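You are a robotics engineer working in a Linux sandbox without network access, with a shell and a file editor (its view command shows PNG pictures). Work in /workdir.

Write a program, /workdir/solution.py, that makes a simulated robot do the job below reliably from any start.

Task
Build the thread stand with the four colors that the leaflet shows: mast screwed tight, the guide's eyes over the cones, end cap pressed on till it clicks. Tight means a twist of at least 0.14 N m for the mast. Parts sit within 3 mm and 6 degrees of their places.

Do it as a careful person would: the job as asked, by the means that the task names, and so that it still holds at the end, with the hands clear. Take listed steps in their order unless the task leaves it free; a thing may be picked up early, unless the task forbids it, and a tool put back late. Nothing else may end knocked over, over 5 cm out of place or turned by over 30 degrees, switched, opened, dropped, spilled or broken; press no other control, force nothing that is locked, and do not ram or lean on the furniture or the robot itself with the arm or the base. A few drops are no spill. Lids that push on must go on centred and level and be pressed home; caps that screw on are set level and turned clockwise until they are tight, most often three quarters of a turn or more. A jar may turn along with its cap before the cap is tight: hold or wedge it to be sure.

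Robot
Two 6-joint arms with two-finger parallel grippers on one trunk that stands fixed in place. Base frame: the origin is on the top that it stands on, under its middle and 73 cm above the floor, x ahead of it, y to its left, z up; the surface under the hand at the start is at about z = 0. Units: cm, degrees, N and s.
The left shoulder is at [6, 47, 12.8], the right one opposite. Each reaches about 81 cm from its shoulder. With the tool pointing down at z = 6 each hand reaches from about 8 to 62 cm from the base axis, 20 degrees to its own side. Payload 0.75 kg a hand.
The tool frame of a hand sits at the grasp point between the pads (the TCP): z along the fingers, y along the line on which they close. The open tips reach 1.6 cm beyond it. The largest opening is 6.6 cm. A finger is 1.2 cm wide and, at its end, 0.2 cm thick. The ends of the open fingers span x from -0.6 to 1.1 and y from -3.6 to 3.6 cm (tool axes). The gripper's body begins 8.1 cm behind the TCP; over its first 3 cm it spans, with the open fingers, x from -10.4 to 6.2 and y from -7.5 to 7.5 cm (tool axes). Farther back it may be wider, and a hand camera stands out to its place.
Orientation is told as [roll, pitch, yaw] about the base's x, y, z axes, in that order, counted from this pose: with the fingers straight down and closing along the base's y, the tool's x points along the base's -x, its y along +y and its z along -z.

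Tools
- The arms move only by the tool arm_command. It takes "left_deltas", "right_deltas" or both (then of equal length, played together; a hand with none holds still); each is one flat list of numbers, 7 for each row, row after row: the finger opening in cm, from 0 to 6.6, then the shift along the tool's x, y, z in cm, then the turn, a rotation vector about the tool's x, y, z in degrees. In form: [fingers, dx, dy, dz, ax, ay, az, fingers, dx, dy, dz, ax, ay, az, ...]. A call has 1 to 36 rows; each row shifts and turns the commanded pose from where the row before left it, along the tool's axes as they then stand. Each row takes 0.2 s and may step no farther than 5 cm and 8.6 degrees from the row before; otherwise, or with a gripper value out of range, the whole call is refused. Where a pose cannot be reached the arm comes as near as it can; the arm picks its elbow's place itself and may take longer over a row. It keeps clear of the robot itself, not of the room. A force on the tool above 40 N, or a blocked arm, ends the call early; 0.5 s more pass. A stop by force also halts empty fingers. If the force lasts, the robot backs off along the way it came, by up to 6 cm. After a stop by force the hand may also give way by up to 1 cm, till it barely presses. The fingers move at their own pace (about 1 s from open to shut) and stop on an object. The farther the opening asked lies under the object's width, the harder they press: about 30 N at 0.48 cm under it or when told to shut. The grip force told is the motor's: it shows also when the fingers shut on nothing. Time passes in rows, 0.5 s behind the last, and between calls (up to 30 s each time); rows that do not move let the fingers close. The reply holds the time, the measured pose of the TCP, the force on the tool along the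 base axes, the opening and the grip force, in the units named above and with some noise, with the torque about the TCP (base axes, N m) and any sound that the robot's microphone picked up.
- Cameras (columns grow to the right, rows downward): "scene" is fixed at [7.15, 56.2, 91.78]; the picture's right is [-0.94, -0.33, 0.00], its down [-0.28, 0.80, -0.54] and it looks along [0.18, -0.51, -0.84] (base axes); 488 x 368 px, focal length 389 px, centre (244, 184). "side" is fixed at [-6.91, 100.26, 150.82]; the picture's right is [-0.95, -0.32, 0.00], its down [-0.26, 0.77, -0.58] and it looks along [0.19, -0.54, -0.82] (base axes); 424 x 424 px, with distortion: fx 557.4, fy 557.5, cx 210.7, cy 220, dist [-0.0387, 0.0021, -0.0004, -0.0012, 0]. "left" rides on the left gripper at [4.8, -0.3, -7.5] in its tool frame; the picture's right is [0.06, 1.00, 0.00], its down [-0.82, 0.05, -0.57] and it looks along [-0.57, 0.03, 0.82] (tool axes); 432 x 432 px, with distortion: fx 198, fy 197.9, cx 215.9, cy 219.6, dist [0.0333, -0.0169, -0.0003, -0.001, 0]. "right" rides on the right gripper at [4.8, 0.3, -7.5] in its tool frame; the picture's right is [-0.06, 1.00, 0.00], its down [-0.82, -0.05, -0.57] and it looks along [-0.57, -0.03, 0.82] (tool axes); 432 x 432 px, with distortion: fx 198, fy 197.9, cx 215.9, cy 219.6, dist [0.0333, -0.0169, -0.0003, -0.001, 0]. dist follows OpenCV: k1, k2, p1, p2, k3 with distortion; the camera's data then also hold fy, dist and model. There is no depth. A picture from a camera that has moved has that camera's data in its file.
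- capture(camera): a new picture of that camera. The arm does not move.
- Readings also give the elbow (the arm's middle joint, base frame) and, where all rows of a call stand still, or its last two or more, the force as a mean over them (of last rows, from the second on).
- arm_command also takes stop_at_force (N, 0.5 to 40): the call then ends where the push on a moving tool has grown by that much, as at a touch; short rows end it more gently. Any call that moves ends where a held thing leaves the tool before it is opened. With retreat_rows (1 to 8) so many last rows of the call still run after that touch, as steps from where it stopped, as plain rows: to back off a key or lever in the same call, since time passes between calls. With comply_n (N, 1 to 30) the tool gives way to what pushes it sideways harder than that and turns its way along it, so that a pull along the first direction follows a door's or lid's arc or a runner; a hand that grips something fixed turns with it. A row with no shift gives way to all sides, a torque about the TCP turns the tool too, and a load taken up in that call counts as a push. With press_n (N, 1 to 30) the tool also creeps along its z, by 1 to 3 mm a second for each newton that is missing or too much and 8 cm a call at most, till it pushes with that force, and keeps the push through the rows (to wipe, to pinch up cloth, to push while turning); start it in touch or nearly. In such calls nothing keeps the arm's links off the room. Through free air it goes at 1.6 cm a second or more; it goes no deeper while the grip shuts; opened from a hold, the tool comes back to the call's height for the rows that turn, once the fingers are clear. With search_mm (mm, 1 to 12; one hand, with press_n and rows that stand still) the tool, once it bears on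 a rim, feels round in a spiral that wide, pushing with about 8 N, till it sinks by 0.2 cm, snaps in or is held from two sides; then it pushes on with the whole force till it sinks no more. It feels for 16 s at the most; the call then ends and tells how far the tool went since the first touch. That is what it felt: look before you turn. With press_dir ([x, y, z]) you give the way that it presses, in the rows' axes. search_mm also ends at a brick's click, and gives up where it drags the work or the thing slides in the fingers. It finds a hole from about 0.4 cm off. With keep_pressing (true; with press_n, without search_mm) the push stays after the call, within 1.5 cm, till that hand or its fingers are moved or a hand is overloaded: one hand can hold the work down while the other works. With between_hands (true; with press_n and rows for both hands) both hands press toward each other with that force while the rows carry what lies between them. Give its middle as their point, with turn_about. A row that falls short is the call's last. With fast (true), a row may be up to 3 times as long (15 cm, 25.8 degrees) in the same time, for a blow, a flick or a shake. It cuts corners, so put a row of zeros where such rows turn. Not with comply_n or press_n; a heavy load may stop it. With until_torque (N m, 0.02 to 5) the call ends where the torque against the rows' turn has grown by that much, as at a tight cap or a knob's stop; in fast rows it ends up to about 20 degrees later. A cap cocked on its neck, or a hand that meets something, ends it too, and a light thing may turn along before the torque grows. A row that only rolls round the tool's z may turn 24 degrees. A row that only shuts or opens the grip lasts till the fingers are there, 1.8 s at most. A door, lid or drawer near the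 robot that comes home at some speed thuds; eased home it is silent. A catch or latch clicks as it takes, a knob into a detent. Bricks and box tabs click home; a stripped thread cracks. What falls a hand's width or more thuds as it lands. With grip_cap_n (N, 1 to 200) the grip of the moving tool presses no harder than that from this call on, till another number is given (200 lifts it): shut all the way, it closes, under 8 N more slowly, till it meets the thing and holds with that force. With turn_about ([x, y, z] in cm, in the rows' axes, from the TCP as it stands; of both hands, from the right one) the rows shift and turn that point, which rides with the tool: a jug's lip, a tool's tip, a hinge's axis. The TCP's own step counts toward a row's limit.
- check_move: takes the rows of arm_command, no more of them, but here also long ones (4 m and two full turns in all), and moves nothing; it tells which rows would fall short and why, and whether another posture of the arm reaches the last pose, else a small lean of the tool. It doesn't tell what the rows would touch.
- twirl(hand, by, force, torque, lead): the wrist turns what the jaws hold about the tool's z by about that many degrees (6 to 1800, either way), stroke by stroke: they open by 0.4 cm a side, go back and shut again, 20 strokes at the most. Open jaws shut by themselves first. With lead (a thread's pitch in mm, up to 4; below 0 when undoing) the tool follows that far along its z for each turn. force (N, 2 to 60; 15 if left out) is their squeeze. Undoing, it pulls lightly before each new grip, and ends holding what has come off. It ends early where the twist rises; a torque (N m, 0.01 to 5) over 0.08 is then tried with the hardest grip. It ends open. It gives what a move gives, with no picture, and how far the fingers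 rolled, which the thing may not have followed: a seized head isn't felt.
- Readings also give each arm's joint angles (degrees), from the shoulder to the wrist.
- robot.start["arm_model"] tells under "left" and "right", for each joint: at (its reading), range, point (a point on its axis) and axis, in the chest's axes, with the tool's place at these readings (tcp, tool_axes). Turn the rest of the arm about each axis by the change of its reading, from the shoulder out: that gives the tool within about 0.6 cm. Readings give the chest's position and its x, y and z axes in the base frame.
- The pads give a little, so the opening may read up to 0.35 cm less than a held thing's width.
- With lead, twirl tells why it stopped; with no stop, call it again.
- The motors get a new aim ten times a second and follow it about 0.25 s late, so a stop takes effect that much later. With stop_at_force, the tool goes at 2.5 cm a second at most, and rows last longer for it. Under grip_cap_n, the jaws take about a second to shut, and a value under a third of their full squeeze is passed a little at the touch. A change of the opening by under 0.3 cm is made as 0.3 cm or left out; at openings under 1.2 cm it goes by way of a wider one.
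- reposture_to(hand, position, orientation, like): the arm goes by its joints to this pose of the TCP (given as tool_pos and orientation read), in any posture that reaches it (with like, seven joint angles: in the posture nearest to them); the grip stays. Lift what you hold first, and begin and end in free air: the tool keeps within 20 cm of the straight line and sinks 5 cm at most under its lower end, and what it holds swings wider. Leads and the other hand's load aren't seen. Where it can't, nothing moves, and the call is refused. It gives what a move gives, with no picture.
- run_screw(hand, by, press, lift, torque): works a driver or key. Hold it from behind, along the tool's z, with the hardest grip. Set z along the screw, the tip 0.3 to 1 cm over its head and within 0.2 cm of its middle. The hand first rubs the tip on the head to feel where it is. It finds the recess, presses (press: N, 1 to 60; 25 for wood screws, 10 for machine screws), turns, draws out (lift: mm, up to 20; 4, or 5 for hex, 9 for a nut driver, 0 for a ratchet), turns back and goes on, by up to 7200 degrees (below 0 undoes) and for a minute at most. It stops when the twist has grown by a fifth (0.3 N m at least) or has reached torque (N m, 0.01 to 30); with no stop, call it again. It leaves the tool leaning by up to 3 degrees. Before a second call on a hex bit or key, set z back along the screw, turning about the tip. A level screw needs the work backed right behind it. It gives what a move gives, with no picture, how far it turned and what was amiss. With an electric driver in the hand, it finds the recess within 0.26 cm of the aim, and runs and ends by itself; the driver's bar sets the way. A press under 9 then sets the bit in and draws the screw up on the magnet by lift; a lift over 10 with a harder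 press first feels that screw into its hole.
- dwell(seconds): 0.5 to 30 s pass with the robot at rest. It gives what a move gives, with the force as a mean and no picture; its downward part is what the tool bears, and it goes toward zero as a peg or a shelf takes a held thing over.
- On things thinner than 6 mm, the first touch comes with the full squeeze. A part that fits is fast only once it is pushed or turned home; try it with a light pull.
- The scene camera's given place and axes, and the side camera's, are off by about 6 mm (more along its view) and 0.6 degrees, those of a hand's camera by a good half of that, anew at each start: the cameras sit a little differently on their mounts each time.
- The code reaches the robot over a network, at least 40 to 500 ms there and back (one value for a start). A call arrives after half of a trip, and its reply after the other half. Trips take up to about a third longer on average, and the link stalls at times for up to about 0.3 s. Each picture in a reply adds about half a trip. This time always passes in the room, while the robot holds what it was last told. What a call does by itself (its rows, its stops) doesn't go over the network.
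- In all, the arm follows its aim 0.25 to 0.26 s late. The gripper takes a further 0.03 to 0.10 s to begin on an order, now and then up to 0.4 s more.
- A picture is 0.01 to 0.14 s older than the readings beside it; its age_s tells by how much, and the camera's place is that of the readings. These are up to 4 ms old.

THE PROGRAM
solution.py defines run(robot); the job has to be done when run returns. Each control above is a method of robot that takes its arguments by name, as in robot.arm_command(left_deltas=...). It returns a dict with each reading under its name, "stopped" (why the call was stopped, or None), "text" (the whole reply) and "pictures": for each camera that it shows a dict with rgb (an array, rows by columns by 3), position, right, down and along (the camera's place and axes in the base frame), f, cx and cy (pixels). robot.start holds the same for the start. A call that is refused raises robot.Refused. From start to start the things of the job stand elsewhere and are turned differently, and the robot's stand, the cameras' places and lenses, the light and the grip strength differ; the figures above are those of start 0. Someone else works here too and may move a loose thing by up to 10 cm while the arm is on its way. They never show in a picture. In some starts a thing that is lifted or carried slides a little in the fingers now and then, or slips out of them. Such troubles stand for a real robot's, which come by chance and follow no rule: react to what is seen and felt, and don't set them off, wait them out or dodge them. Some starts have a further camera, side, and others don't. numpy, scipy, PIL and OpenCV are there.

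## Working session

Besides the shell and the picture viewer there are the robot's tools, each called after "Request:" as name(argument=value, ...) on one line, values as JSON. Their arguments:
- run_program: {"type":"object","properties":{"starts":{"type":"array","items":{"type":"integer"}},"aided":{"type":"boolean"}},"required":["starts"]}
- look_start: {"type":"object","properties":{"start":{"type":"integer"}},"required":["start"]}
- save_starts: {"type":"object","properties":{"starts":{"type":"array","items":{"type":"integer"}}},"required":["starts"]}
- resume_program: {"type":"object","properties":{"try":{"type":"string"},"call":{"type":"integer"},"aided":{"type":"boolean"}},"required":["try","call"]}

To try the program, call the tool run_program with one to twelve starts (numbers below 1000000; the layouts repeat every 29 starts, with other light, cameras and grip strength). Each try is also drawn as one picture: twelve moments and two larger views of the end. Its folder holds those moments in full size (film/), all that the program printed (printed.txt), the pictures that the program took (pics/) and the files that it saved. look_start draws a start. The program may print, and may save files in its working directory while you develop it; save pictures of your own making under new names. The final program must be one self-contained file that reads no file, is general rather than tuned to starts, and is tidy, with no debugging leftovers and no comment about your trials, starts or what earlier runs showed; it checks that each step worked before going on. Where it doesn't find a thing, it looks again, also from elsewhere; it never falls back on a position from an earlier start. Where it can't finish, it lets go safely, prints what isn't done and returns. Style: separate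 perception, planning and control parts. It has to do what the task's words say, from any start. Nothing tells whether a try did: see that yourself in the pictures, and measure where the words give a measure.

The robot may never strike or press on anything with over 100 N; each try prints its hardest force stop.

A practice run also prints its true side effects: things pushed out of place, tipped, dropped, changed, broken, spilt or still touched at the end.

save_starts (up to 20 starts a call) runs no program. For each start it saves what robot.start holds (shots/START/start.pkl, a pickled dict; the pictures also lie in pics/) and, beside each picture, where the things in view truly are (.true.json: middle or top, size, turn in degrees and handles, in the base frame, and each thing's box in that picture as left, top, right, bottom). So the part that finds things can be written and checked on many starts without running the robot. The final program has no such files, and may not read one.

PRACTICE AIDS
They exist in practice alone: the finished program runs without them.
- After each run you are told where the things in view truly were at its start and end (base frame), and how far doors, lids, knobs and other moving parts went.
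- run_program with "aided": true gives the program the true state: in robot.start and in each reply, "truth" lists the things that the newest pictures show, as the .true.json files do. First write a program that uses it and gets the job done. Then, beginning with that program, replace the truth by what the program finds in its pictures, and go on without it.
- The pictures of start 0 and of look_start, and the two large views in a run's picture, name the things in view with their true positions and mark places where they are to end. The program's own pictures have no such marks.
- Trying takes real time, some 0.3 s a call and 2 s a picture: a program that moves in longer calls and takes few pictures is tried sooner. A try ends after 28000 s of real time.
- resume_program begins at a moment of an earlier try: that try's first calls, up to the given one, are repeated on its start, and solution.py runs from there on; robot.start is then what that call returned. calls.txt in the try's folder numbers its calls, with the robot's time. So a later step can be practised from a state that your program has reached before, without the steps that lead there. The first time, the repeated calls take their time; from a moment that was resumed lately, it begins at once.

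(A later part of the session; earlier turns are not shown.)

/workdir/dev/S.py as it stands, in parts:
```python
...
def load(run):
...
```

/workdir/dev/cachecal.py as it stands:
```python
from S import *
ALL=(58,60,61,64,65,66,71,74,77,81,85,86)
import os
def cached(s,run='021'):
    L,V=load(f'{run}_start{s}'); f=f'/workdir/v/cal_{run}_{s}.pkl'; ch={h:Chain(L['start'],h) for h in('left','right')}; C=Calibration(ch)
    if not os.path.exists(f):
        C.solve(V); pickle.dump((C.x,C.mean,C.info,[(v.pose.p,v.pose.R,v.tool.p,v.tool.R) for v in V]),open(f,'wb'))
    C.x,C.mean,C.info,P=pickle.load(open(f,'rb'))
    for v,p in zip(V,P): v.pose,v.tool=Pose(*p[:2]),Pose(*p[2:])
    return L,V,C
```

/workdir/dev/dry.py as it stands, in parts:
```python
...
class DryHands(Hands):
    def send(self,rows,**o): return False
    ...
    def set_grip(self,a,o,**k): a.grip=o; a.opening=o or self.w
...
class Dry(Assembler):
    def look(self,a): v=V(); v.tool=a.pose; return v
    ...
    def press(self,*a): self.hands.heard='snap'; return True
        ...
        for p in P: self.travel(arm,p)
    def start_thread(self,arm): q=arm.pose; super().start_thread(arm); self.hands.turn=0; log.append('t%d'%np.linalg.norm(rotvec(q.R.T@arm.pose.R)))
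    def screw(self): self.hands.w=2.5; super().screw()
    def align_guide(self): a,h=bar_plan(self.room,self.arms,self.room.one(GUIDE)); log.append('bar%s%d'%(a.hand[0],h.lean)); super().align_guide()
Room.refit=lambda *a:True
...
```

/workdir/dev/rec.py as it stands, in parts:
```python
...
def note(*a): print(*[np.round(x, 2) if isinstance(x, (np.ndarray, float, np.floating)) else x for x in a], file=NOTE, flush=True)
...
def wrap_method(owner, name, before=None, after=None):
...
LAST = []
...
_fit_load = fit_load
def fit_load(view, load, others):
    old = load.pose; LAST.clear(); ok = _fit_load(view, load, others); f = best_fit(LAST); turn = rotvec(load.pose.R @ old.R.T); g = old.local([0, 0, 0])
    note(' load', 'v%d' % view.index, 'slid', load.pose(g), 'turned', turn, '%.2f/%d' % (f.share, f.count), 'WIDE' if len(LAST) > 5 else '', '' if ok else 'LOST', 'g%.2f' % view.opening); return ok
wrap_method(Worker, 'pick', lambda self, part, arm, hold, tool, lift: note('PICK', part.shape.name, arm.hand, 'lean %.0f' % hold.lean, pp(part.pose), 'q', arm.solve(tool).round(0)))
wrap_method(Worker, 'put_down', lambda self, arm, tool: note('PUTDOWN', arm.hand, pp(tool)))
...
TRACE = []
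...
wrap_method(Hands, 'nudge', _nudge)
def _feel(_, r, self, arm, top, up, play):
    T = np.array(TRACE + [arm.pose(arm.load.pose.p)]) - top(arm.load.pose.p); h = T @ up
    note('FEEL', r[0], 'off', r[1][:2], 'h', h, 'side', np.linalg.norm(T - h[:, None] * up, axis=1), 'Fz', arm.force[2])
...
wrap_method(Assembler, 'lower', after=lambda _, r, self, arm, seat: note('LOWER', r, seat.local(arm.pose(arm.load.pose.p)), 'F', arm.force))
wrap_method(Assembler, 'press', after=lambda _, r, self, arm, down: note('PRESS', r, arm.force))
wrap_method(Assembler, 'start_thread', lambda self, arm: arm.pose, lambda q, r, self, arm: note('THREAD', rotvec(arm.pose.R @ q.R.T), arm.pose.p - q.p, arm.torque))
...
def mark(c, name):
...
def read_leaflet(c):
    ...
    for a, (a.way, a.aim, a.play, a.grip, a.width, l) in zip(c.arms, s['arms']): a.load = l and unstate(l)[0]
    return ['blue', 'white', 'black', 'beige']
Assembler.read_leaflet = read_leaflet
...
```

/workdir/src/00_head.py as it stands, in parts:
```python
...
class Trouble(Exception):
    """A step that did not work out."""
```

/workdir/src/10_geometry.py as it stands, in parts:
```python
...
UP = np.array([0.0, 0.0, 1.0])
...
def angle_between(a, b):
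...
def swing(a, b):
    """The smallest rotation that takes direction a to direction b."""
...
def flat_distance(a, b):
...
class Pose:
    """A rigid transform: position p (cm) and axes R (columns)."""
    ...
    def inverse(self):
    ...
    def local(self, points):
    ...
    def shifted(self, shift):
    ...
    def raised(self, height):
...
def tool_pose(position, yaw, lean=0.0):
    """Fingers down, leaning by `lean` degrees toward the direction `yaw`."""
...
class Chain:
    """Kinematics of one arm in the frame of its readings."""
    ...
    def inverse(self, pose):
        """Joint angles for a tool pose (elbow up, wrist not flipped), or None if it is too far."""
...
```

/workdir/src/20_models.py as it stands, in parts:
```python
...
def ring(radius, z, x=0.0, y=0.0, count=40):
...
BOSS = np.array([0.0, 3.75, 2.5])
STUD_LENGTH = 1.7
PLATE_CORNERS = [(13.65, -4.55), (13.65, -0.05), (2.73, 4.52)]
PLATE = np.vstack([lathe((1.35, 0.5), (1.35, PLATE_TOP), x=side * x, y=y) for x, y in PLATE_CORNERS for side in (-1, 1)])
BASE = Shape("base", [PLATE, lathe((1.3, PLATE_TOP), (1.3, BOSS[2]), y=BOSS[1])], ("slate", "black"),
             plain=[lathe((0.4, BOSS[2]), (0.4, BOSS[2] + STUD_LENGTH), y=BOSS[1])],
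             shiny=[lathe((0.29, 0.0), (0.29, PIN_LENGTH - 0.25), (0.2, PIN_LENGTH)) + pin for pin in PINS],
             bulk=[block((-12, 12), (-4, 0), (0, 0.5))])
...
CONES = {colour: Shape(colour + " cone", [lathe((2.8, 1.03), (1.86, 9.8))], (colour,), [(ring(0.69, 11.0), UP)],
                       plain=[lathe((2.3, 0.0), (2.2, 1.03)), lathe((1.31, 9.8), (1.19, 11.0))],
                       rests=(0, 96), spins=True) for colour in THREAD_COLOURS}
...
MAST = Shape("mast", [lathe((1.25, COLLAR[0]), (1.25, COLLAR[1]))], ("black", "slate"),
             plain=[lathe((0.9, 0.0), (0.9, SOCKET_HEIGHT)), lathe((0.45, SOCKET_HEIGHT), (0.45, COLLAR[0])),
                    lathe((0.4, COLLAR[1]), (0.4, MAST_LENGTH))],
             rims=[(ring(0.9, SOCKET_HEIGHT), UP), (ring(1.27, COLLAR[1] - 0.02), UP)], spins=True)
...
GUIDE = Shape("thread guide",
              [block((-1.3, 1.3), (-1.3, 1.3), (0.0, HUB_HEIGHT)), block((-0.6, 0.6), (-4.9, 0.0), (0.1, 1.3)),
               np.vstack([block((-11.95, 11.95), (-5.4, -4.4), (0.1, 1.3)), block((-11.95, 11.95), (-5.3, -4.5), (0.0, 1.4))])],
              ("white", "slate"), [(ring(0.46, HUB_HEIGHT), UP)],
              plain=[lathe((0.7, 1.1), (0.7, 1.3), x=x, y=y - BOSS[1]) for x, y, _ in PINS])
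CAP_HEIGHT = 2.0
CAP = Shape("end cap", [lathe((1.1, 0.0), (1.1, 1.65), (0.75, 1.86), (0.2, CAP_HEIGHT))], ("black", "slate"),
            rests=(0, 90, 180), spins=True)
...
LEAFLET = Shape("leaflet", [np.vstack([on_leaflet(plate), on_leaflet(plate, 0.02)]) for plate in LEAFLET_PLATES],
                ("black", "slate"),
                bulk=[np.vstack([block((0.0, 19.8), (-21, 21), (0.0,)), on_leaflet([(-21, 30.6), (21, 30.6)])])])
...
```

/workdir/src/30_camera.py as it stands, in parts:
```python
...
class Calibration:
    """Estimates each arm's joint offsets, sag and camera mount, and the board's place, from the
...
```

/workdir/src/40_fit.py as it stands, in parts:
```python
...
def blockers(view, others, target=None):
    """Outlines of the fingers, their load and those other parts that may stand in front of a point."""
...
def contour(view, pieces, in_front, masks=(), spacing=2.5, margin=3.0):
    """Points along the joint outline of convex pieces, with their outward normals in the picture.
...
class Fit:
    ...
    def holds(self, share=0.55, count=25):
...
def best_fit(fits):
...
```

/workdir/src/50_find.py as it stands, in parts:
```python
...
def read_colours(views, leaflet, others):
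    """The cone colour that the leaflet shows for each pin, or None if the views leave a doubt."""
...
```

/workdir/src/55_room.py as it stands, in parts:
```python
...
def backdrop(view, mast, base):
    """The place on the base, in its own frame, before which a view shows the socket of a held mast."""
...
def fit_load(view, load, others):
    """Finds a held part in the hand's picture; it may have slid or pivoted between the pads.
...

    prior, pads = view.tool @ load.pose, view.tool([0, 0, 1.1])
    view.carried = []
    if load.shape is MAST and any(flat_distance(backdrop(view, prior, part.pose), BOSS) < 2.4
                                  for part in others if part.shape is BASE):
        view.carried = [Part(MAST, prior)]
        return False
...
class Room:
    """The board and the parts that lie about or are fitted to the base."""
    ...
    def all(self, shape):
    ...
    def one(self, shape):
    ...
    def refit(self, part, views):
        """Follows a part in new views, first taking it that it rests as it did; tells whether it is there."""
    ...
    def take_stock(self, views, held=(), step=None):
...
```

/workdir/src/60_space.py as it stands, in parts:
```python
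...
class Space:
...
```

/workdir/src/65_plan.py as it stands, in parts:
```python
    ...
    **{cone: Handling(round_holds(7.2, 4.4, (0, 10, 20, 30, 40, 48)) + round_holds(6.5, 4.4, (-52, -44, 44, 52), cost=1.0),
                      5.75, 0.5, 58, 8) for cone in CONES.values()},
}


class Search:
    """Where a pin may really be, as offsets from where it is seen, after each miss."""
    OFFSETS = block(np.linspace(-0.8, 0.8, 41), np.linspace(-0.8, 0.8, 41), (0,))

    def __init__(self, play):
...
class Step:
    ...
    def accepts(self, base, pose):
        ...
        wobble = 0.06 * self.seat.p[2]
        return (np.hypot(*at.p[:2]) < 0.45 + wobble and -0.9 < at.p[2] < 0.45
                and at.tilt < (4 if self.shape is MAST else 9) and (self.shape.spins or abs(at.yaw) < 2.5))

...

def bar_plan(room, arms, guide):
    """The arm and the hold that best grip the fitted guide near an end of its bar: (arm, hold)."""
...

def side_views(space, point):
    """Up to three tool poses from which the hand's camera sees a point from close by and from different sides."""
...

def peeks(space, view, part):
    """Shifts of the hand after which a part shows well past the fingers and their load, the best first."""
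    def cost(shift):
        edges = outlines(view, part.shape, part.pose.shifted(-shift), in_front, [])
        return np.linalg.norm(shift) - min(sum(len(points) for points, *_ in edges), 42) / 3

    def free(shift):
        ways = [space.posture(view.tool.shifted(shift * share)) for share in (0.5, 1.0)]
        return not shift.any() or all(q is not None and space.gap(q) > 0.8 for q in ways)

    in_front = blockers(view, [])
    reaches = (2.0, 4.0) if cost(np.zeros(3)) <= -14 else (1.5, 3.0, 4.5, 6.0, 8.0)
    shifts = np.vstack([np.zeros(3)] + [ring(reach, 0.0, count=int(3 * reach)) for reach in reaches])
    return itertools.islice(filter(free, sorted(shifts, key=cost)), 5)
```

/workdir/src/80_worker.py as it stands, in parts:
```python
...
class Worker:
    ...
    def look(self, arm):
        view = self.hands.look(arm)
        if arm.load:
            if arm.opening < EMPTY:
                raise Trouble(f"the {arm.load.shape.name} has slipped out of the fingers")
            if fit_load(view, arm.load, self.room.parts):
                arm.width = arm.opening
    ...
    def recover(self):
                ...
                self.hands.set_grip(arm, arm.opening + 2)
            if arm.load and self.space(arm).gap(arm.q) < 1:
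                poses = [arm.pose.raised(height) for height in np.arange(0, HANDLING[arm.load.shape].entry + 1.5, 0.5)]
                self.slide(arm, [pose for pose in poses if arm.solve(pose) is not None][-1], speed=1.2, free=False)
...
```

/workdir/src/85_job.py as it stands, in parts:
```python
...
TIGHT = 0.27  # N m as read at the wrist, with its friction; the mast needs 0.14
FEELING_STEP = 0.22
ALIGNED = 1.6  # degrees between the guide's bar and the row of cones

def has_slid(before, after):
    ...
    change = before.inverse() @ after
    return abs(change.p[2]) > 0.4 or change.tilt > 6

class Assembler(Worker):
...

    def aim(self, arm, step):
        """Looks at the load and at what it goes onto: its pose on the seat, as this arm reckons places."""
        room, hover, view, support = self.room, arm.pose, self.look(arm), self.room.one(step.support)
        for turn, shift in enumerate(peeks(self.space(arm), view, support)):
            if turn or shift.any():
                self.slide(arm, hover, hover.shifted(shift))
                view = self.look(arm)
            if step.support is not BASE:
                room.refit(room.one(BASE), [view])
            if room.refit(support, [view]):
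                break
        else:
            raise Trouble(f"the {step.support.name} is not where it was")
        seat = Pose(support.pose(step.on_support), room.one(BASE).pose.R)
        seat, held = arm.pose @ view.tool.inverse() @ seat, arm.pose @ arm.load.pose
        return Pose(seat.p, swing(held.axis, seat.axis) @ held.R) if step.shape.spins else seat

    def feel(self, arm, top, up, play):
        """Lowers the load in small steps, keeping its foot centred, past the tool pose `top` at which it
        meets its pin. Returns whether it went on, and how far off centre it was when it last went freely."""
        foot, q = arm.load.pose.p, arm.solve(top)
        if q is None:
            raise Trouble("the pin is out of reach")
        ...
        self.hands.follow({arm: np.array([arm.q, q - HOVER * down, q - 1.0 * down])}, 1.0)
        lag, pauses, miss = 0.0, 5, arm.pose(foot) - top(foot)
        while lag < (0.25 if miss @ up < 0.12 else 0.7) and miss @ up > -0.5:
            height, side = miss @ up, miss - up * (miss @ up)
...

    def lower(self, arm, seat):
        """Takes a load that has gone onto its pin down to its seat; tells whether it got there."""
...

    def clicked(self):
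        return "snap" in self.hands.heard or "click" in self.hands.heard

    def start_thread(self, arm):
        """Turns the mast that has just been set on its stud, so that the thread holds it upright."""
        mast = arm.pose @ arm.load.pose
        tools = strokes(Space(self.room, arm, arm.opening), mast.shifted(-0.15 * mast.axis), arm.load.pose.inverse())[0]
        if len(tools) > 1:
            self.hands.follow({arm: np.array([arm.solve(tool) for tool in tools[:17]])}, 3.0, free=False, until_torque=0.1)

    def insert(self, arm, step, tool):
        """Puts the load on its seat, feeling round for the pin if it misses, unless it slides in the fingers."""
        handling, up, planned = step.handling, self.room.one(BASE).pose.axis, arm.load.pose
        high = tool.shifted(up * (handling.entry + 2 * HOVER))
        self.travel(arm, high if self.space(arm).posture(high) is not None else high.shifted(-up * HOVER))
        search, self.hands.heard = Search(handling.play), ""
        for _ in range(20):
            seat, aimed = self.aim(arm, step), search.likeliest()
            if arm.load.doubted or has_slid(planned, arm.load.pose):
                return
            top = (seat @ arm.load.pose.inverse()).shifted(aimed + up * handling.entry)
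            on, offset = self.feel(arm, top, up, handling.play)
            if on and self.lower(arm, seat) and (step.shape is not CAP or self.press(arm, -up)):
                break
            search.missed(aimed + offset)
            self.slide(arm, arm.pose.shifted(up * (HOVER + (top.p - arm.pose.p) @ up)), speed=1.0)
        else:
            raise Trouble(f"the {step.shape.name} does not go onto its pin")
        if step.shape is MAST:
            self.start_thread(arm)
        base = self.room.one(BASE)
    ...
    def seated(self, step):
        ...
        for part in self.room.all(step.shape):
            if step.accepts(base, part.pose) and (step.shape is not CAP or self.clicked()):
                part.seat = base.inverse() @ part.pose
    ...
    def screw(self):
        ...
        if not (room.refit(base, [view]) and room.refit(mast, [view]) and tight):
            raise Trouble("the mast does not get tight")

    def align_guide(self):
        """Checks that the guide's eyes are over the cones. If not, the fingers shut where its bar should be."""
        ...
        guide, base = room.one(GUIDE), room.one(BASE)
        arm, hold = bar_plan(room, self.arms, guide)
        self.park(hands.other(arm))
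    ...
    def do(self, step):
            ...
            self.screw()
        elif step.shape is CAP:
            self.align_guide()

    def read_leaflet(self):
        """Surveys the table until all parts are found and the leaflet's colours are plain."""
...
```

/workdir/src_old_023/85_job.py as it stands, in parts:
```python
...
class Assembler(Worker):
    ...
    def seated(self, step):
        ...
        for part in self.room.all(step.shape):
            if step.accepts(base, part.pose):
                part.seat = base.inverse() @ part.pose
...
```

```bash
cd /workdir && python3 - <<'E'
def sub(f,a,b):
    t=open(f).read(); assert t.count(a)==1,(f,a,t.count(a)); open(f,'w').write(t.replace(a,b))
sub('src/55_room.py','''    view.carried = []
    if load.shape is MAST and any(flat_distance(backdrop(view, prior, part.pose), BOSS) < 2.4
                                  for part in others if part.shape is BASE):
''','''    bases = [part.pose for part in others if part.shape is BASE]
    if load.shape is MAST and any(flat_distance(backdrop(view, prior, base), BOSS) < 2.4 for base in bases):
''')
# plan
t=open('src/65_plan.py').read()
a=t.index('def bar_plan'); b=t.index('def side_views'); c=t.index('def peeks')
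t=t[:a]+'''def touching_plan(room, arms, part, holds):
    """The arm and the hold, of these, in which a fitted part is best reached: (arm, hold)."""
    spaces = [Space(room, arm, holds[0].wide, ignore=part) for arm in arms]
    best = cheapest((space.best([(hold.cost, part.pose @ hold.pose)], UP)[0], space.arm, hold)
                    for space in spaces for hold in holds)
    if best[0] == np.inf:
        raise Trouble(f"no hand can reach the {part.shape.name}")
    return best[1:]


'''+t[b:c]+'''def peeks(space, view, part):
    """Shifts of the hand after which a part shows well past the fingers and their load, and a held
    mast's socket shows against a plain patch of the base; the best first."""
    def cost(shift):
        points, _ = contour(view, [part.pose(piece) - shift for piece in part.shape.pieces], in_front)
        return np.linalg.norm(shift) - min(len(points), 42) / 3

    def free(shift):
        ways = [space.posture(view.tool.shifted(shift * share)) for share in (0.5, 1.0)]
        return not shift.any() or all(q is not None and space.gap(q) > 0.8 for q in ways)

    in_front = blockers(view, [])
    if space.load.shape is MAST:
        shifts = (PLAIN_PATCHES - backdrop(view, view.tool @ space.load.pose, part.pose)) @ part.pose.R.T
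    else:
        reaches = (2.0, 4.0) if cost(np.zeros(3)) <= -14 else (1.5, 3.0, 4.5, 6.0, 8.0)
        shifts = np.vstack([np.zeros(3)] + [ring(reach, 0.0, count=int(3 * reach)) for reach in reaches])
    return itertools.islice(filter(free, sorted(shifts, key=cost)), 5)
'''
open('src/65_plan.py','w').write(t)
sub('src/65_plan.py','''                      5.75, 0.5, 58, 8) for cone in CONES.values()},
}
''','''                      5.75, 0.5, 58, 8) for cone in CONES.values()},
}
# The low edge of the shut finger tips on the cap's dome; the fingers astride the guide's bar, near an end.
DOME_HOLDS = [Hold(tool_pose(UP * CAP_HEIGHT, yaw, lean) @ Pose((-0.65 * np.sign(lean), 0, -1.6)), 0.0)
              for yaw in range(0, 360, 20) for lean in (0, 10, 20, 30)]
BAR_HOLDS = [Hold(tool_pose((x, -4.9, 1.2), yaw, lean), 1.0)
             for x in (-8.5, 8.5) for yaw in (0, 180) for lean in range(-30, 31, 15)]
''')
sub('src/65_plan.py','''and -0.9 < at.p[2] < 0.45
''','''and -0.9 < at.p[2] < (0.8 if self.shape is CAP else 0.45)
''')
sub('src/20_models.py','''STUD_LENGTH = 1.7
''','''STUD_LENGTH = 1.7
PLAIN_PATCHES = BOSS + [(-4.0, -1.05, 0), (4.0, -1.05, 0), (0, -3.15, 0), (0, 4.55, 0)]
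''')
# job
sub('src/85_job.py','change.tilt > 6','change.tilt > 5')
t=open('src/85_job.py').read()
a=t.index('    def aim('); b=t.index('    def feel(')
t=t[:a]+'''    def aim(self, arm, step):
        """Looks at the load and at what it goes onto: its pose on the seat, as this arm reckons places.
        A mast that is screwed on moves with the base."""
        room, hover, view = self.room, arm.pose, self.look(arm)
        base, support, with_base = room.one(BASE), room.one(step.support), False
        for turn, shift in enumerate(peeks(self.space(arm), view, support)):
            if turn or shift.any():
                self.slide(arm, hover, hover.shifted(shift))
                view = self.look(arm)
            if support is not base:
                with_base |= room.refit(base, [view]) and support.screwed
            if room.refit(support, [view]):
                break
        else:
            if not with_base:
                raise Trouble(f"the {step.support.name} is not where it was")
        seat = Pose(support.pose(step.on_support), base.pose.R)
        seat, held = arm.pose @ view.tool.inverse() @ seat, arm.pose @ arm.load.pose
        return Pose(seat.p, swing(held.axis, seat.axis) @ held.R) if step.shape.spins else seat

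'''+t[b:]
a=t.index('    def lower('); b=t.index('    def start_thread(')
t=t[:a]+'''    def still_held(self, arm, pose):
        """Looks whether the load is at this pose in the fingers."""
        self.look(arm)
        return not (arm.load.doubted or has_slid(pose, arm.load.pose))

    def lower(self, arm, seat):
        """Takes a load that has gone onto its pin down to its seat; tells whether it got there.
        The mast is pushed on a little: beside its stud, it would sink farther."""
        before, is_mast = arm.load.pose, arm.load.shape is MAST
        if not self.still_held(arm, before):
            return False
        side = seat.local(arm.pose(before.p))[:2]
        self.slide(arm, seat @ Pose((*side, -0.3)) @ before.inverse(), speed=0.9, free=False)
        for _ in range(2 * is_mast):
            self.slide(arm, arm.pose.shifted(-0.4 * seat.axis), speed=0.9, free=False)
        height = seat.local(arm.pose(before.p))[2]
        return (abs(height) < 0.45 if is_mast else height < 0.8) and self.still_held(arm, before)

'''+t[b:]
a=t.index('    def align_guide(');
t=t[:a]+'''    def clicked(self):
        return "snap" in self.hands.heard or "click" in self.hands.heard

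    def press_cap(self):
        """Presses on the cap's dome with the shut finger tips, harder and harder, till it clicks."""
        room, hands = self.room, self.hands
        cap, base = room.one(CAP), room.one(BASE)
        arm, hold = touching_plan(room, self.arms, cap, DOME_HOLDS)
        self.park(hands.other(arm))
        arm.grip = hold.wide
        self.travel(arm, self.space(arm).backed(cap.pose @ hold.pose))
        view, tool = self.look(arm), cap.pose @ hold.pose
        seen = cap.pose
        if not (room.refit(base, [view]) and room.refit(cap, [view])):
            raise Trouble("the end cap is not where it was")
        tool = (arm.pose @ view.tool.inverse() @ tool).shifted(cap.pose.p - seen.p + 0.3 * base.pose.axis)
        hands.set_grip(arm, 0)
        self.slide(arm, tool)
        self.settle(arm, tool, 0.12)
        q = arm.q
        for force in range(6, 61, 3):
            hands.send({arm: arm.rows([q + arm.bend(q, -force * base.pose.axis)]) + arm.still(2)})
            if self.clicked() or arm.force @ base.pose.axis > FIRMEST_PUSH:
                break
        self.slide(arm, tool, speed=0.5, free=False)
        self.back_off(arm)
        if not self.clicked():
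            raise Trouble("the end cap does not click")

'''+t[a:]
open('src/85_job.py','w').write(t)
sub('src/85_job.py','bar_plan(room, self.arms, guide)','touching_plan(room, self.arms, guide, BAR_HOLDS)')
sub('src/85_job.py','''if on and self.lower(arm, seat) and (step.shape is not CAP or self.press(arm, -up)):''','''if on and self.lower(arm, seat):''')
sub('src/85_job.py','''            if step.accepts(base, part.pose) and (step.shape is not CAP or self.clicked()):''','''            if step.accepts(base, part.pose):''')
sub('src/85_job.py','''        elif step.shape is CAP:
            self.align_guide()''','''        elif step.shape is CAP:
            if not self.clicked():
                self.press_cap()
            self.align_guide()''')
sub('src/85_job.py','''FEELING_STEP = 0.22
''','''FIRMEST_PUSH = 33.0  # N
FEELING_STEP = 0.22
''')
sub('src/85_job.py','''0.7) and miss @ up > -0.5:''','''0.7) and miss @ up > -0.5 and arm.force @ up < 20:''')
sub('src/85_job.py','''            raise Trouble("the mast does not get tight")
''','''            raise Trouble("the mast does not get tight")
        mast.screwed = True
''')
# worker
sub('src/80_worker.py','''        view = self.look(arm)
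        if not self.room.refit(part, [view]):
            raise Trouble(f"the {part.shape.name} is not where it was put")''','''        view = self.hands.look(arm)
        if not self.room.refit(part, [view]):
            self.room.parts.remove(part)
            raise Trouble(f"the {part.shape.name} is not where it was put")''')
sub('src/80_worker.py','''            if arm.load and self.space(arm).gap(arm.q) < 1:
                poses = [arm.pose.raised(height) for height in np.arange(0, HANDLING[arm.load.shape].entry + 1.5, 0.5)]''','''            if arm.load:
                fit_load(self.hands.look(arm), arm.load, self.room.parts)
            if arm.load and self.space(arm).gap(arm.q) < 1:
                poses = [arm.pose.raised(height) for height in np.arange(0, HANDLING[arm.load.shape].entry + 3, 0.5)]''')
E
sed -n '/def press_cap/,/def align_guide/p' src/85_job.py | head -5; cat dev/dry.py | head -60
```

```text
    def press_cap(self):
        """Presses on the cap's dome with the shut finger tips, harder and harder, till it clicks."""
        room, hands = self.room, self.hands
        cap, base = room.one(CAP), room.one(BASE)
        arm, hold = touching_plan(room, self.arms, cap, DOME_HOLDS)
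"""Kinematic dry run of the planning on all layouts."""
from t17 import *
import traceback
KN={'cone stand base':BASE,'cone holder':HOLDER,'mast':MAST,'peg block':PEG_BLOCK,'end cap':CAP,'thread guide':GUIDE,'leaflet':LEAFLET,**{c+' thread cone':CONES[c] for c in THREAD_COLOURS}}
def parts_of(s):
    T=truth(s); out=[]; tb=[t for t in T if t['name']=='green work board'][0]
    for t in T:
        sh=KN.get(t['name'])
        if sh is None: continue
        x,y,z=t['centre']; z0=t['foot_top_z'][0]; tilt=t.get('tilt',0)
        if sh is LEAFLET: p=flat_pose(x,y,0,t['yaw']+90)@Pose((-9.9,0,0))
        elif sh is BASE:
            p=flat_pose(x,y,.9,t['yaw']); p=p.turned([0,-tilt,0],np.array([21,y,.9])); p=p.shifted(np.r_[(np.array([x,y,z])-p(sh.middle))[:2],0])
        elif sh is GUIDE: p=flat_pose(x,y,z0,t['yaw'])@Pose((0,2.85,0))
        elif sh is PEG_BLOCK: p=flat_pose(x,y,z0,t['yaw'])
        elif tilt>45:
            p=Pose(R=rot(UP*(AZ+(94 if sh is CAP else -81)))@rot([0,tilt,0])); g=.9*(abs(y-tb['centre'][1])<45 and abs(x-34.5)<13.5); p=p.shifted(np.array([x,y,0])-p(sh.middle)*[1,1,0]); p=p.raised(g-p(sh.corners)[:,2].min())
        elif tilt>0:
            p=Pose(R=rot([-tilt*np.sign(y),0,0])); p=p.shifted(np.array([x,y,z])-p(sh.middle))
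        else: p=flat_pose(x,y,z0)
        out.append(Part(sh,p))
    return tb['centre'],out
class Robot: pass
class DryHands(Hands):
    def send(self,rows,**o): return False
    def follow(self,paths,speed=3.5,free=True,**o):
        for a,p in paths.items():
            self.rows+=len(a.paced(p,speed))+3; a.read_q=p[-1]-self.calibration.offsets(a.hand,p[-1]); a.opening=a.grip or a.opening
            if a.load and a.load.shape in(MAST,GUIDE):
                t=max((a.place(q)[0]@a.load.pose).tilt for q in p)
                if t>15: log.append('tilt%d'%t)
        if 'until_torque' in o: self.turn+=1; return self.turn>2
    def set_grip(self,a,o,**k): a.grip=o; a.opening=o or self.w
class V: pass
class Dry(Assembler):
    def look(self,a): v=V(); v.tool=a.pose; return v
    def pick(self,part,arm,hold,tool,lift):
        self.hands.w=hold.width; log.append('%s%d'%(arm.hand[0].upper(),hold.lean)+('h' if part.shape is GUIDE and hold.width>2 else 'b' if part.shape is GUIDE and hold.width<1 else '')); super().pick(part,arm,hold,tool,lift)
    def insert(self,arm,step,tool):
        q=arm.solve(tool.raised(step.handling.entry+HOVER)); c=Planner(self.room,self.arms,step).fitting(arm,held(arm.load,arm.width))[0]
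        if c>6: log.append('(c%d e%d)'%(c,q[2]))
        super().insert(arm,step,tool)
    def put_down(self,arm,tool): log.append('>(%d,%d)'%tuple(tool.p[:2])); super().put_down(arm,tool)
    def press(self,*a): self.hands.heard='snap'; return True
    def tighten(self,arm,path): log.append('screw %s%d/%d'%(arm.hand[0].upper(),angle_between(arm.pose.axis,-self.room.one(BASE).pose.axis),10*len(path))); return True
    def inspect(self,part):
        arm=min(self.arms,key=lambda arm:flat_distance(arm.chain.shoulder,part.middle)); self.park(self.hands.other(arm)); arm.grip=6.6
        P=side_views(self.space(arm),part.middle); log.append('i%d'%len(P))
        for p in P: self.travel(arm,p)
    def start_thread(self,arm): q=arm.pose; super().start_thread(arm); self.hands.turn=0; log.append('t%d'%np.linalg.norm(rotvec(q.R.T@arm.pose.R)))
    def screw(self): self.hands.w=2.5; super().screw()
    def align_guide(self): a,h=bar_plan(self.room,self.arms,self.room.one(GUIDE)); log.append('bar%s%d'%(a.hand[0],h.lean)); super().align_guide()
Room.refit=lambda *a:True
import S
S.peeks=lambda *a:[np.zeros(3)]
_route=Space.route
def route(self,a,b,c):
    r=_route(self,a,b,c)
    if r is None: log.append('!%.0f'%c)
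    return r
```

```bash
cd /workdir && python3 - <<'E'
def sub(f,a,b):
    t=open(f).read(); assert t.count(a)==1,(f,a,t.count(a)); open(f,'w').write(t.replace(a,b))
t=open('src/85_job.py').read()
a=t.index('    def press_cap('); b=t.index('    def align_guide(')
t=t[:a]+'''    def press_cap(self):
        """Presses on the cap's dome with the shut finger tips, harder and harder, till it clicks."""
        room, hands = self.room, self.hands
        cap, base = room.one(CAP), room.one(BASE)
        arm, hold = touching_plan(room, self.arms, cap, DOME_HOLDS)
        self.park(hands.other(arm))
        arm.grip, tool, before = hold.wide, cap.pose @ hold.pose, cap.middle
        self.travel(arm, self.space(arm).backed(tool))
        view = self.look(arm)
        if not (room.refit(base, [view]) and room.refit(cap, [view])):
            raise Trouble("the end cap is not where it was")
        tool, up = arm.pose @ view.tool.inverse() @ tool.shifted(cap.middle - before), base.pose.axis
        hands.set_grip(arm, 0)
        self.feel(arm, tool.local(cap.pose(UP * CAP_HEIGHT)), tool, up, 0.3)
        q = arm.q
        for force in range(6, 49, 3):
            if not self.clicked() and arm.force @ up < FIRMEST_PUSH:
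                hands.send({arm: arm.rows([q + arm.bend(q, -force * up)]) + arm.still(2)})
        hands.relax(arm)
        self.back_off(arm)
        if not self.clicked():
            raise Trouble("the end cap does not click")

'''+t[b:]
open('src/85_job.py','w').write(t)
sub('src/85_job.py','''    def feel(self, arm, top, up, play):
        """Lowers the load in small steps, keeping its foot centred, past the tool pose `top` at which it
        meets its pin. Returns whether it went on, and how far off centre it was when it last went freely."""
        foot, q = arm.load.pose.p, arm.solve(top)
''','''    def feel(self, arm, foot, top, up, play):
        """Lowers the tool in small steps, keeping its point `foot` centred, past the pose `top` at which that
        meets a pin. Returns whether it went on, and how far off centre it was when it last went freely."""
        q = arm.solve(top)
''')
sub('src/85_job.py','self.feel(arm, top, up, handling.play)','self.feel(arm, arm.load.pose.p, top, up, handling.play)')
# recorder
sub('dev/rec.py','''def _feel(_, r, self, arm, top, up, play):
    T = np.array(TRACE + [arm.pose(arm.load.pose.p)]) - top(arm.load.pose.p); h = T @ up''','''def _feel(_, r, self, arm, foot, top, up, play):
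    T = np.array(TRACE + [arm.pose(foot)]) - top(foot); h = T @ up''')
sub('dev/rec.py','''wrap_method(Assembler, 'press', after=lambda _, r, self, arm, down: note('PRESS', r, arm.force))''','''wrap_method(Assembler, 'press_cap', lambda self: (mark(self, 'press'), note('DOME')), lambda _, r, self: note('PRESS True'))''')
sub('dev/rec.py','''ok = _fit_load(view, load, others); f = best_fit(LAST);''','''ok = _fit_load(view, load, others)
    if not LAST: note(' blind', 'v%d' % view.index, 'g%.2f' % view.opening); return ok
    f = best_fit(LAST);''')
sub('dev/rec.py','''    return ['blue', 'white', 'black', 'beige']''','''    for m in c.room.all(MAST): m.screwed = s['step'] >= 9
    return ['blue', 'white', 'black', 'beige']''')
sub('dev/dry.py','''    def press(self,*a): self.hands.heard='snap'; return True
''','''    def press_cap(self):
        a,h=touching_plan(self.room,self.arms,self.room.one(CAP),DOME_HOLDS); log.append('dome%s%d/e%d'%(a.hand[0],h.lean,a.solve(self.room.one(CAP).pose@h.pose)[2]))
        try: super().press_cap()
        except Trouble as t:
            if 'click' not in str(t): raise
        self.hands.heard='snap'
''')
sub('dev/dry.py','bar_plan(self.room,self.arms,self.room.one(GUIDE))','touching_plan(self.room,self.arms,self.room.one(GUIDE),BAR_HOLDS)')
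E
sed -n 60,100p dev/dry.py; cat dev/S.py | head -30; grep -h "^FEEL True" runs/03[034]_start*/note.txt | awk '{print $NF}' | sort -n | tail -8 | tr '\n' ' '; echo;  grep -h "^FEEL False" runs/03[034]_start*/note.txt | awk '{print $NF}' | sort -n | tail -12 | tr '\n' ' '
```

```text
S.peeks=lambda *a:[np.zeros(3)]
_route=Space.route
def route(self,a,b,c):
    r=_route(self,a,b,c)
    if r is None: log.append('!%.0f'%c)
    return r
Space.route=route
AZ=0
if __name__=='__main__':
  for s in [int(a) for a in sys.argv[1:]] or [s for s in range(29) if s!=22]:
    r=Robot(); r.start=pickle.load(open(f'/workdir/shots/{s}/start.pkl','rb')); log=[]; t0=time.time()
    d=Dry(r); H=d.hands; H.__class__=DryHands; H.rows=0; H.turn=0; b,d.room.parts=parts_of(s); H.calibration.x[-3:]=b[0],b[1],0
    for a in d.arms: a.read_q=a.solve(mirrored(a,OUTER_SURVEY[-1],d.board_shift()))
    try:
        for st in assembly_steps(['blue','white','black','beige']):
            log.append('|'+{HOLDER:'',MAST:'M ',GUIDE:'G ',CAP:'C '}.get(st.shape,'c')); d.do(st)
        d.clear_hands(None)
    except Trouble as e: log.append('TROUBLE '+str(e))
    print(s,'%.0fs/%.0fs'%(time.time()-t0,H.rows*.2),''.join(l if l[0] in '|>' or l[0] in 'LR' else ' '+l for l in log),flush=True)
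import sys,glob,pickle,time; sys.path.insert(0,'/workdir/dev')
for _f in sorted(glob.glob('/workdir/src/*.py')): exec(compile(open(_f).read(),_f,'exec'))
from grid import grid
np.set_printoptions(suppress=True,linewidth=200,precision=2)
def rpose(st,h): return Pose(st[h+'_tool_pos'],Rotation.from_euler('xyz',st[h+'_orientation'],degrees=True).as_matrix()@TOOL_DOWN)
def probe_views(run):
    L=pickle.load(open(run+'/log.pkl','rb')); st=L[0]['r']; ch={h:Chain(st,h) for h in('left','right')}; V=[]
    for e in L:
        if e['kind']=='cap' and e['c'] in ch:
            h=e['c']; v=View(e['r']['pictures'][h],h,np.array(e['state'][h+'_joint angles'])[Chain.JOINTS],rpose(e['state'],h),e['state'][h+'_opening']); v.balance(np.ones(3)); V.append(v)
    return ch,V

def shot_views(s):
    st=pickle.load(open(f'/workdir/shots/{s}/start.pkl','rb')); ch={h:Chain(st,h) for h in('left','right')}; V=[]
    for h in ch:
        v=View(st['pictures'][h],h,np.array(st[h+'_joint angles'])[Chain.JOINTS],rpose(st,h),st[h+'_opening']); v.balance(np.ones(3)); V.append(v)
    return ch,V
def bgr(v,sc=1,gain=1):
    im=np.clip(v.colour*gain,0,255).astype(np.uint8)[:,:,::-1].copy()
    return im if sc==1 else cv2.resize(im,None,fx=sc,fy=sc,interpolation=cv2.INTER_CUBIC)
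def dots(im,uv,col,sc=1):
    for u in np.reshape(uv,(-1,2)):
        x,y=np.round((u+.5)*sc-.5).astype(int)
        if 0<=x<im.shape[1] and 0<=y<im.shape[0]: im[y:y+1+(sc>1.5),x:x+1+(sc>1.5)]=col
def overlay(v,parts,sc=2,gain=1.3,metal=True):
    im=bgr(v,sc,gain)
    for p in parts:
        P,n=contour(v,[p.pose(x) for x in p.shape.pieces],finger_hulls(v),(),3); dots(im,v.project(P),(255,0,255),sc)
        if metal and p.shape.plain:
            P,n=contour(v,[p.pose(x) for x in p.shape.plain],finger_hulls(v),(),4); dots(im,v.project(P),(255,255,0),sc)
4.3 4.3 5.9 5.9 6.2 6.4 7.2 9.8 
17.7 19.9 20.2 20.6 21.3 27.2 28.5 29.6 30.1 30.5 36.0 36.2 
```

```bash
cd /workdir && python3 - <<'E'
def sub(f,a,b):
    t=open(f).read(); assert t.count(a)==1,(f,a,t.count(a)); open(f,'w').write(t.replace(a,b))
sub('src/85_job.py','tool.local(cap.pose(UP * CAP_HEIGHT))','hold.pose.local(UP * CAP_HEIGHT)')
sub('src/85_job.py','lag, pauses, miss = 0.0, 5, arm.pose(foot) - top(foot)','lag, pauses, offset, miss = 0.0, 5, np.zeros(3), arm.pose(foot) - top(foot)')
E
cd dev; sed -i 's/^class Dry(Assembler):/Hands.look=lambda self,a: (lambda v:(setattr(v,"tool",a.pose),v)[1])(V())\nclass Dry(Assembler):/' dry.py
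(timeout 560 python3 dry.py 0 1 2 3 4 5 6 7 8 9 10 11 12 13 > ../v/dryA.txt 2>&1 &) ; timeout 560 python3 dry.py 14 15 16 17 18 19 20 21 23 24 25 26 27 28 > ../v/dryB.txt 2>&1; sleep 15; cat ../v/dryA.txt ../v/dryB.txt | sed 's/|[^M]*|M/ M/' | cut -c1-170
```

```text
0 18s/462s  M L0 !4 TROUBLE the mast does not go onto its pin
1 14s/460s  M L0 TROUBLE the mast does not go onto its pin
2 13s/467s  M L0 TROUBLE the mast does not go onto its pin
3 14s/452s  M L22 TROUBLE the mast does not go onto its pin
4 13s/442s  M L8 TROUBLE the mast does not go onto its pin
5 16s/457s  M L0 TROUBLE the mast does not go onto its pin
6 14s/458s  M L8 TROUBLE the mast does not go onto its pin
7 16s/451s  M L8 !4 TROUBLE the mast does not go onto its pin
8 14s/463s  M L8 TROUBLE the mast does not go onto its pin
9 14s/462s  M L8 TROUBLE the mast does not go onto its pin
10 16s/446s  M L8 !4 TROUBLE the mast does not go onto its pin
11 16s/466s  M L0 TROUBLE the mast does not go onto its pin
12 12s/440s  M L14 TROUBLE the mast does not go onto its pin
13 18s/475s  M L0 TROUBLE the mast does not go onto its pin
14 20s/480s  M L8 TROUBLE the mast does not go onto its pin
15 13s/470s  M L0 TROUBLE the mast does not go onto its pin
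16 12s/437s  M L14 TROUBLE the mast does not go onto its pin
17 12s/440s  M L0 TROUBLE the mast does not go onto its pin
18 12s/436s  M L14 TROUBLE the mast does not go onto its pin
19 16s/458s  M L0 TROUBLE the mast does not go onto its pin
20 14s/463s  M L14 TROUBLE the mast does not go onto its pin
21 12s/448s  M L22 TROUBLE the mast does not go onto its pin
23 16s/468s  M L0 TROUBLE the mast does not go onto its pin
24 12s/441s  M L14 TROUBLE the mast does not go onto its pin
25 13s/448s  M L22 TROUBLE the mast does not go onto its pin
26 18s/479s  M L0 !4 TROUBLE the mast does not go onto its pin
27 13s/435s  M L14 TROUBLE the mast does not go onto its pin
28 14s/461s  M L14 TROUBLE the mast does not go onto its pin
```

```bash
cd /workdir/dev; python3 - <<'E'
t=open('dry.py').read()
t=t.replace("    def screw(self):","    def lower(self,arm,seat):\n        super().lower(arm,seat); self.slide(arm,seat@arm.load.pose.inverse()); return True\n    def screw(self):")
open('dry.py','w').write(t)
E
(timeout 570 python3 dry.py 0 1 2 3 4 5 6 7 8 9 10 11 12 13 > ../v/dryA.txt 2>&1 &) ; timeout 570 python3 dry.py 14 15 16 17 18 19 20 21 23 24 25 26 27 28 > ../v/dryB.txt 2>&1; sleep 10; cat ../v/dryA.txt ../v/dryB.txt | sed 's/|[^M]*|M/ M/' | cut -c1-170
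```

```text
0 22s/393s  M L0 !4 t159 screw L0/320|G L10|C  i3L0 domel0/e50 barl0
1 22s/418s  M L0 t149 screw L0/320|G R0>(40,-1)L10|C  i3L20 domel0/e50 barr0
2 16s/397s  M L0 t150 screw L0/320|G L10|C  i3L0 domel0/e75 barl0
3 20s/416s  M L22 t50 screw R0/320|G R0>(37,-20)R29h (c7 e35) tilt17|C  i3L29 domer10/e47 barr0
4 19s/392s  M L8 t110 screw L0/320|G L10>(37,15)L29 (c9 e29)|C  i3L20 domel20/e56 barl0
5 21s/401s  M L0 t149 screw L0/320|G L10>(34,31)L20|C  i3L10 domel10/e48 barl0
6 18s/399s  M L8 t110 screw R0/320|G L10|C  i3L10 domer10/e39 barr0
7 32s/407s  M L8 !4 t80 screw R0/320|G L10>(31,32)L29 (c7 e39)|C  i3L20 domer10/e57 barl0
8 18s/402s  M L8 t150 screw L0/320|G L10>(40,27)L10|C  i3L10 domel10/e46 barl0
9 16s/389s  M L8 t150 screw L0/320|G L10h !4|C  i3L10 domel10/e46 barl0
10 20s/393s  M L8 !4 t110 screw R0/320|G L20 (c7 e28)|C  i3L10 domer10/e53 barl0
11 20s/416s  M L0 t149 screw L0/320|G L0>(34,35)L10|C  i3L10 domel10/e52 barr0
12 15s/355s  M L14 t70 screw L11/150|G L10h>(43,26)L29 (c7 e42)|C  i3L20 domel20/e46 barr0
14 24s/424s  M L8 t140 screw L0/320|G R0>(40,-22)R20 (c6 e31)|C  i3L10 domel10/e43 barl0
15 17s/399s  M L0 t160 screw L0/320|G L0|C  i3L0 domel0/e60 barl0
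16 24s/403s  M L14 t70 screw L11/150|G L10h>(43,26)L29 (c7 e42)|C  i3L55>(13,-13) !4 i3L20 domel20/e46 barr0
17 17s/381s  M L0 t159 screw L0/320|G R20|C  i3L0 domel0/e50 barr0
18 16s/353s  M L14 t70 screw L11/150|G L10h>(43,26)L29 (c7 e42)|C  i3L20 domel20/e46 barr0
19 20s/402s  M L0 t149 screw L0/320|G L10>(37,28)L10|C  i3L10 domel10/e57 barr0
20 17s/378s  M L14 t70 screw L11/150|G L0>(40,26)L29 (c7 e42)|C  i3L20 domel20/e46 barr0
21 16s/388s  M L22 t40 screw R15/180|G R0>(40,-19) !4R20|C  i3L29 domer20/e50 barl0
23 19s/406s  M L0 t149 screw L0/320|G L10|C  i3L0 domel0/e77 barl0
24 17s/371s  M L14 t70 screw L11/150|G R10>(37,-17)R40 (c12 e32) tilt18|C  i3L20 domel20/e46 barr0
25 17s/391s  M L22 t40 screw R15/170|G R0>(34,-41)R20 tilt23|C  i3L29 domer20/e50 barl0
26 21s/408s  M L0 !4 t150 screw L0/320|G L0|C  i3L0 domel0/e61 barl0
27 17s/350s  M L14 t70 screw L11/150|G L10h>(43,26)L29 (c7 e42)|C  i3L20 domel20/e46 barr0
28 18s/389s  M L14 t70 screw L11/150|G L10h>(31,25)L29 (c7 e43) tilt19|C  i3L20 domel20/e46 barr0
```

```bash
cd /workdir/dev; cat t33.py | head -40; ls ../runs | sed 's/_start.*//' | uniq -c | tr '\n' ' '
```

```text
from cachecal import *
for s in map(int,sys.argv[1:]):
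    L,V,C=cached(s); r=Room(C); t=time.time(); r.take_stock(V); g=r.all(GUIDE)
    f=g and fit_pose(nearest_views(V,g[0].middle,7),GUIDE,g[0].pose,(.01,)*6,r.others(g[0]),(2,))
    print(s,len(r.parts),'%.0fs'%(time.time()-t),read_colours(V,r.parts[0].pose,r.parts),g and pp(g[0].pose),g and '%.2f'%f.share,[pp(m.pose) for m in r.all(MAST)],flush=True)
      1 003       2 004       1 005       1 006       1 007       1 008       1 009       1 010       1 011       1 012       1 013       1 014       1 015       1 016       1 017       1 018       1 019       1 020      12 021       4 022       3 023       2 024       2 025       1 026       2 027       2 028       4 029       8 030       2 031       1 032       8 033      10 034 
```

```bash
cd /workdir/dev; cat cachecal.py | head -30; cat > t96.py <<'E'
# take_stock regression on the first surveys of recorded runs
from S import *
import multiprocessing as mp,os
def work(run):
    L,V=load(run); st=L['start']; s=L['marks']['step0'][1]
    C=Calibration({h:Chain(st,h) for h in('left','right')}); C.x,C.mean,C.info=s['cal']
    n=L['marks']['step0'][0]; views=[V[i] for i in range(18)]
    for v in views: v.carried=[]
    r=Room(C); r.take_stock(views); old=s['parts']; worst=[]
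    for nme,p,_ in old:
        P=Pose(*p); c=[q for q in r.parts if q.shape.name==nme]
        d=min([(np.linalg.norm(q.middle-P(q.shape.middle)),angle_between(q.pose.axis,P.axis)) for q in c],default=(99,99))
        if d[0]>.3 or d[1]>3: worst.append((nme,np.round(d,1)))
    return run,len(old),len(r.parts),read_colours(views,r.one(LEAFLET).pose,r.parts),worst
if __name__=='__main__':
    runs=[os.path.basename(d[:-8]) for d in sorted(glob.glob('/workdir/runs/03[034]_start*/log.pkl'))]
    with mp.Pool(2) as P:
        for r in P.imap(work,runs): print(*r,flush=True)
E
sed -n 30,60p S.py; timeout 570 python3 t96.py
```

```text
from S import *
ALL=(58,60,61,64,65,66,71,74,77,81,85,86)
import os
def cached(s,run='021'):
    L,V=load(f'{run}_start{s}'); f=f'/workdir/v/cal_{run}_{s}.pkl'; ch={h:Chain(L['start'],h) for h in('left','right')}; C=Calibration(ch)
    if not os.path.exists(f):
        C.solve(V); pickle.dump((C.x,C.mean,C.info,[(v.pose.p,v.pose.R,v.tool.p,v.tool.R) for v in V]),open(f,'wb'))
    C.x,C.mean,C.info,P=pickle.load(open(f,'rb'))
    for v,p in zip(V,P): v.pose,v.tool=Pose(*p[:2]),Pose(*p[2:])
    return L,V,C
            P,n=contour(v,[p.pose(x) for x in p.shape.plain],finger_hulls(v),(),4); dots(im,v.project(P),(255,255,0),sc)
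    return im
def zoom(v,parts,at,half=60,n=380,gain=1.3):
    c=v.project(np.array(at,float)); sc=n/2/half
    M=np.array([[sc,0,n/2-c[0]*sc],[0,sc,n/2-c[1]*sc]]); im=cv2.warpAffine(bgr(v,1,gain),M,(n,n),flags=cv2.INTER_CUBIC)
    for p in parts:
        for pcs,h,col in ((p.shape.pieces,p.shape.holes,(255,0,255)),(p.shape.plain,[],(255,255,0))):
            if pcs: P,_=contour(v,[p.pose(x) for x in pcs],finger_hulls(v)); dots(im,(v.project(P)-c)*sc+n/2,col,1)
    return im
SHAPES={s.name:s for s in INVENTORY}
def unstate(l):
    out=[]
    for n,p,s in l: out.append(Part(SHAPES[n],Pose(*p))); out[-1].seat=s and Pose(*s)
    return out
def pp(p): return 'p%s t%.1f/%.0f y%.1f' % (np.round(p.p, 2), p.tilt, heading(p.axis), p.yaw)
def load(run):
    f=glob.glob(f'/workdir/runs/{run}/log.pkl')[0]; L=pickle.load(open(f,'rb')); V=[]
    for d in L['views']:
        d=dict(d); px=d.pop('rgb',None); v=View.__new__(View); v.__dict__.update(d); v.cache={}; v.carried=unstate(d.get('carried',[])); v.parts=unstate(d.get('parts',[]))
        v.pixels=px if px is not None else cv2.imread(f[:-7]+'v%d.png'%d['index'])
        for k in ('read','pose','tool','read_tool'): setattr(v,k,Pose(*d[k]))
        V.append(v)
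    return L,V
def recal(run):
    L,V=load(run); ch={h:Chain(L['start'],h) for h in('left','right')}; C=Calibration(ch); q=C.solve(V); return L,V,C,q
030_start0 15 15 ['blue', 'white', 'black', 'beige'] []
030_start14 15 15 ['blue', 'white', 'black', 'beige'] []
030_start16 15 15 ['blue', 'white', 'black', 'beige'] []
030_start2 15 15 ['blue', 'white', 'black', 'beige'] []
030_start20 15 15 ['blue', 'white', 'black', 'beige'] []
030_start21 15 14 ['blue', 'white', 'black', 'beige'] [('thread guide', array([99, 99]))]
030_start4 15 15 ['blue', 'white', 'black', 'beige'] []
030_start7 15 15 ['blue', 'white', 'black', 'beige'] []
033_start1 15 15 ['blue', 'white', 'black', 'beige'] []
033_start13 15 15 ['blue', 'white', 'black', 'beige'] []
033_start14 15 15 ['blue', 'white', 'black', 'beige'] []
033_start21 15 14 ['blue', 'white', 'black', 'beige'] [('thread guide', array([99, 99]))]
033_start24 15 15 ['blue', 'white', 'black', 'beige'] []
033_start25 15 15 ['blue', 'white', 'black', 'beige'] []
033_start7 15 15 ['blue', 'white', 'black', 'beige'] []
033_start8 15 15 ['blue', 'white', 'black', 'beige'] []
034_start10 15 15 ['blue', 'white', 'black', 'beige'] []
034_start11 15 15 ['blue', 'white', 'black', 'beige'] []
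034_start15 15 15 ['blue', 'white', 'black', 'beige'] []
034_start17 15 15 ['blue', 'white', 'black', 'beige'] []
034_start19 15 15 ['blue', 'white', 'black', 'beige'] []
034_start23 15 15 ['blue', 'white', 'black', 'beige'] []
034_start26 15 15 ['blue', 'white', 'black', 'beige'] []
034_start27 15 15 ['blue', 'white', 'black', 'beige'] []
034_start5 15 15 ['blue', 'white', 'black', 'beige'] []
034_start6 15 15 ['blue', 'white', 'black', 'beige'] []
```

```bash
cd /workdir; for r in 030_start21 033_start21; do grep -n "^STOCK\|^SURVEY\|^CALIB\|^STEP 0\|   thread guide" runs/$r/note.txt | head -12; done
```

```text
10:CALIB 0.99
11:STOCK 14 board [34.99 -3.24 -0.41] 
26:SURVEY 1
56:STOCK 15 board [34.99 -3.23 -0.4 ] 
71:   thread guide p[41.61 -5.1   0.9 ] t0.3/-103 y95.7
72:STEP 0 cone holder MB 356
654:SURVEY 0
670:STOCK 14 board [35.   -3.22 -0.36] 
676:   thread guide p[41.64 -5.06  0.9 ] t0.0/158 y95.6 
861:SURVEY 0
877:STOCK 14 board [35.01 -3.21 -0.35] 
910:SURVEY 1
10:CALIB 0.98
11:STOCK 14 board [34.99 -3.23 -0.4 ] 
26:SURVEY 1
56:STOCK 15 board [35.   -3.23 -0.39] 
71:   thread guide p[41.63 -5.09  0.86] t0.7/-123 y95.9
72:STEP 0 cone holder MB 357
```

```bash
cd /workdir; rm -rf src_old_035; cp -r src src_old_035; python3 dev/build.py dev/rec.py && python3 -c "import ast;ast.parse(open('solution.py').read())"
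```

```text
(no output)
```

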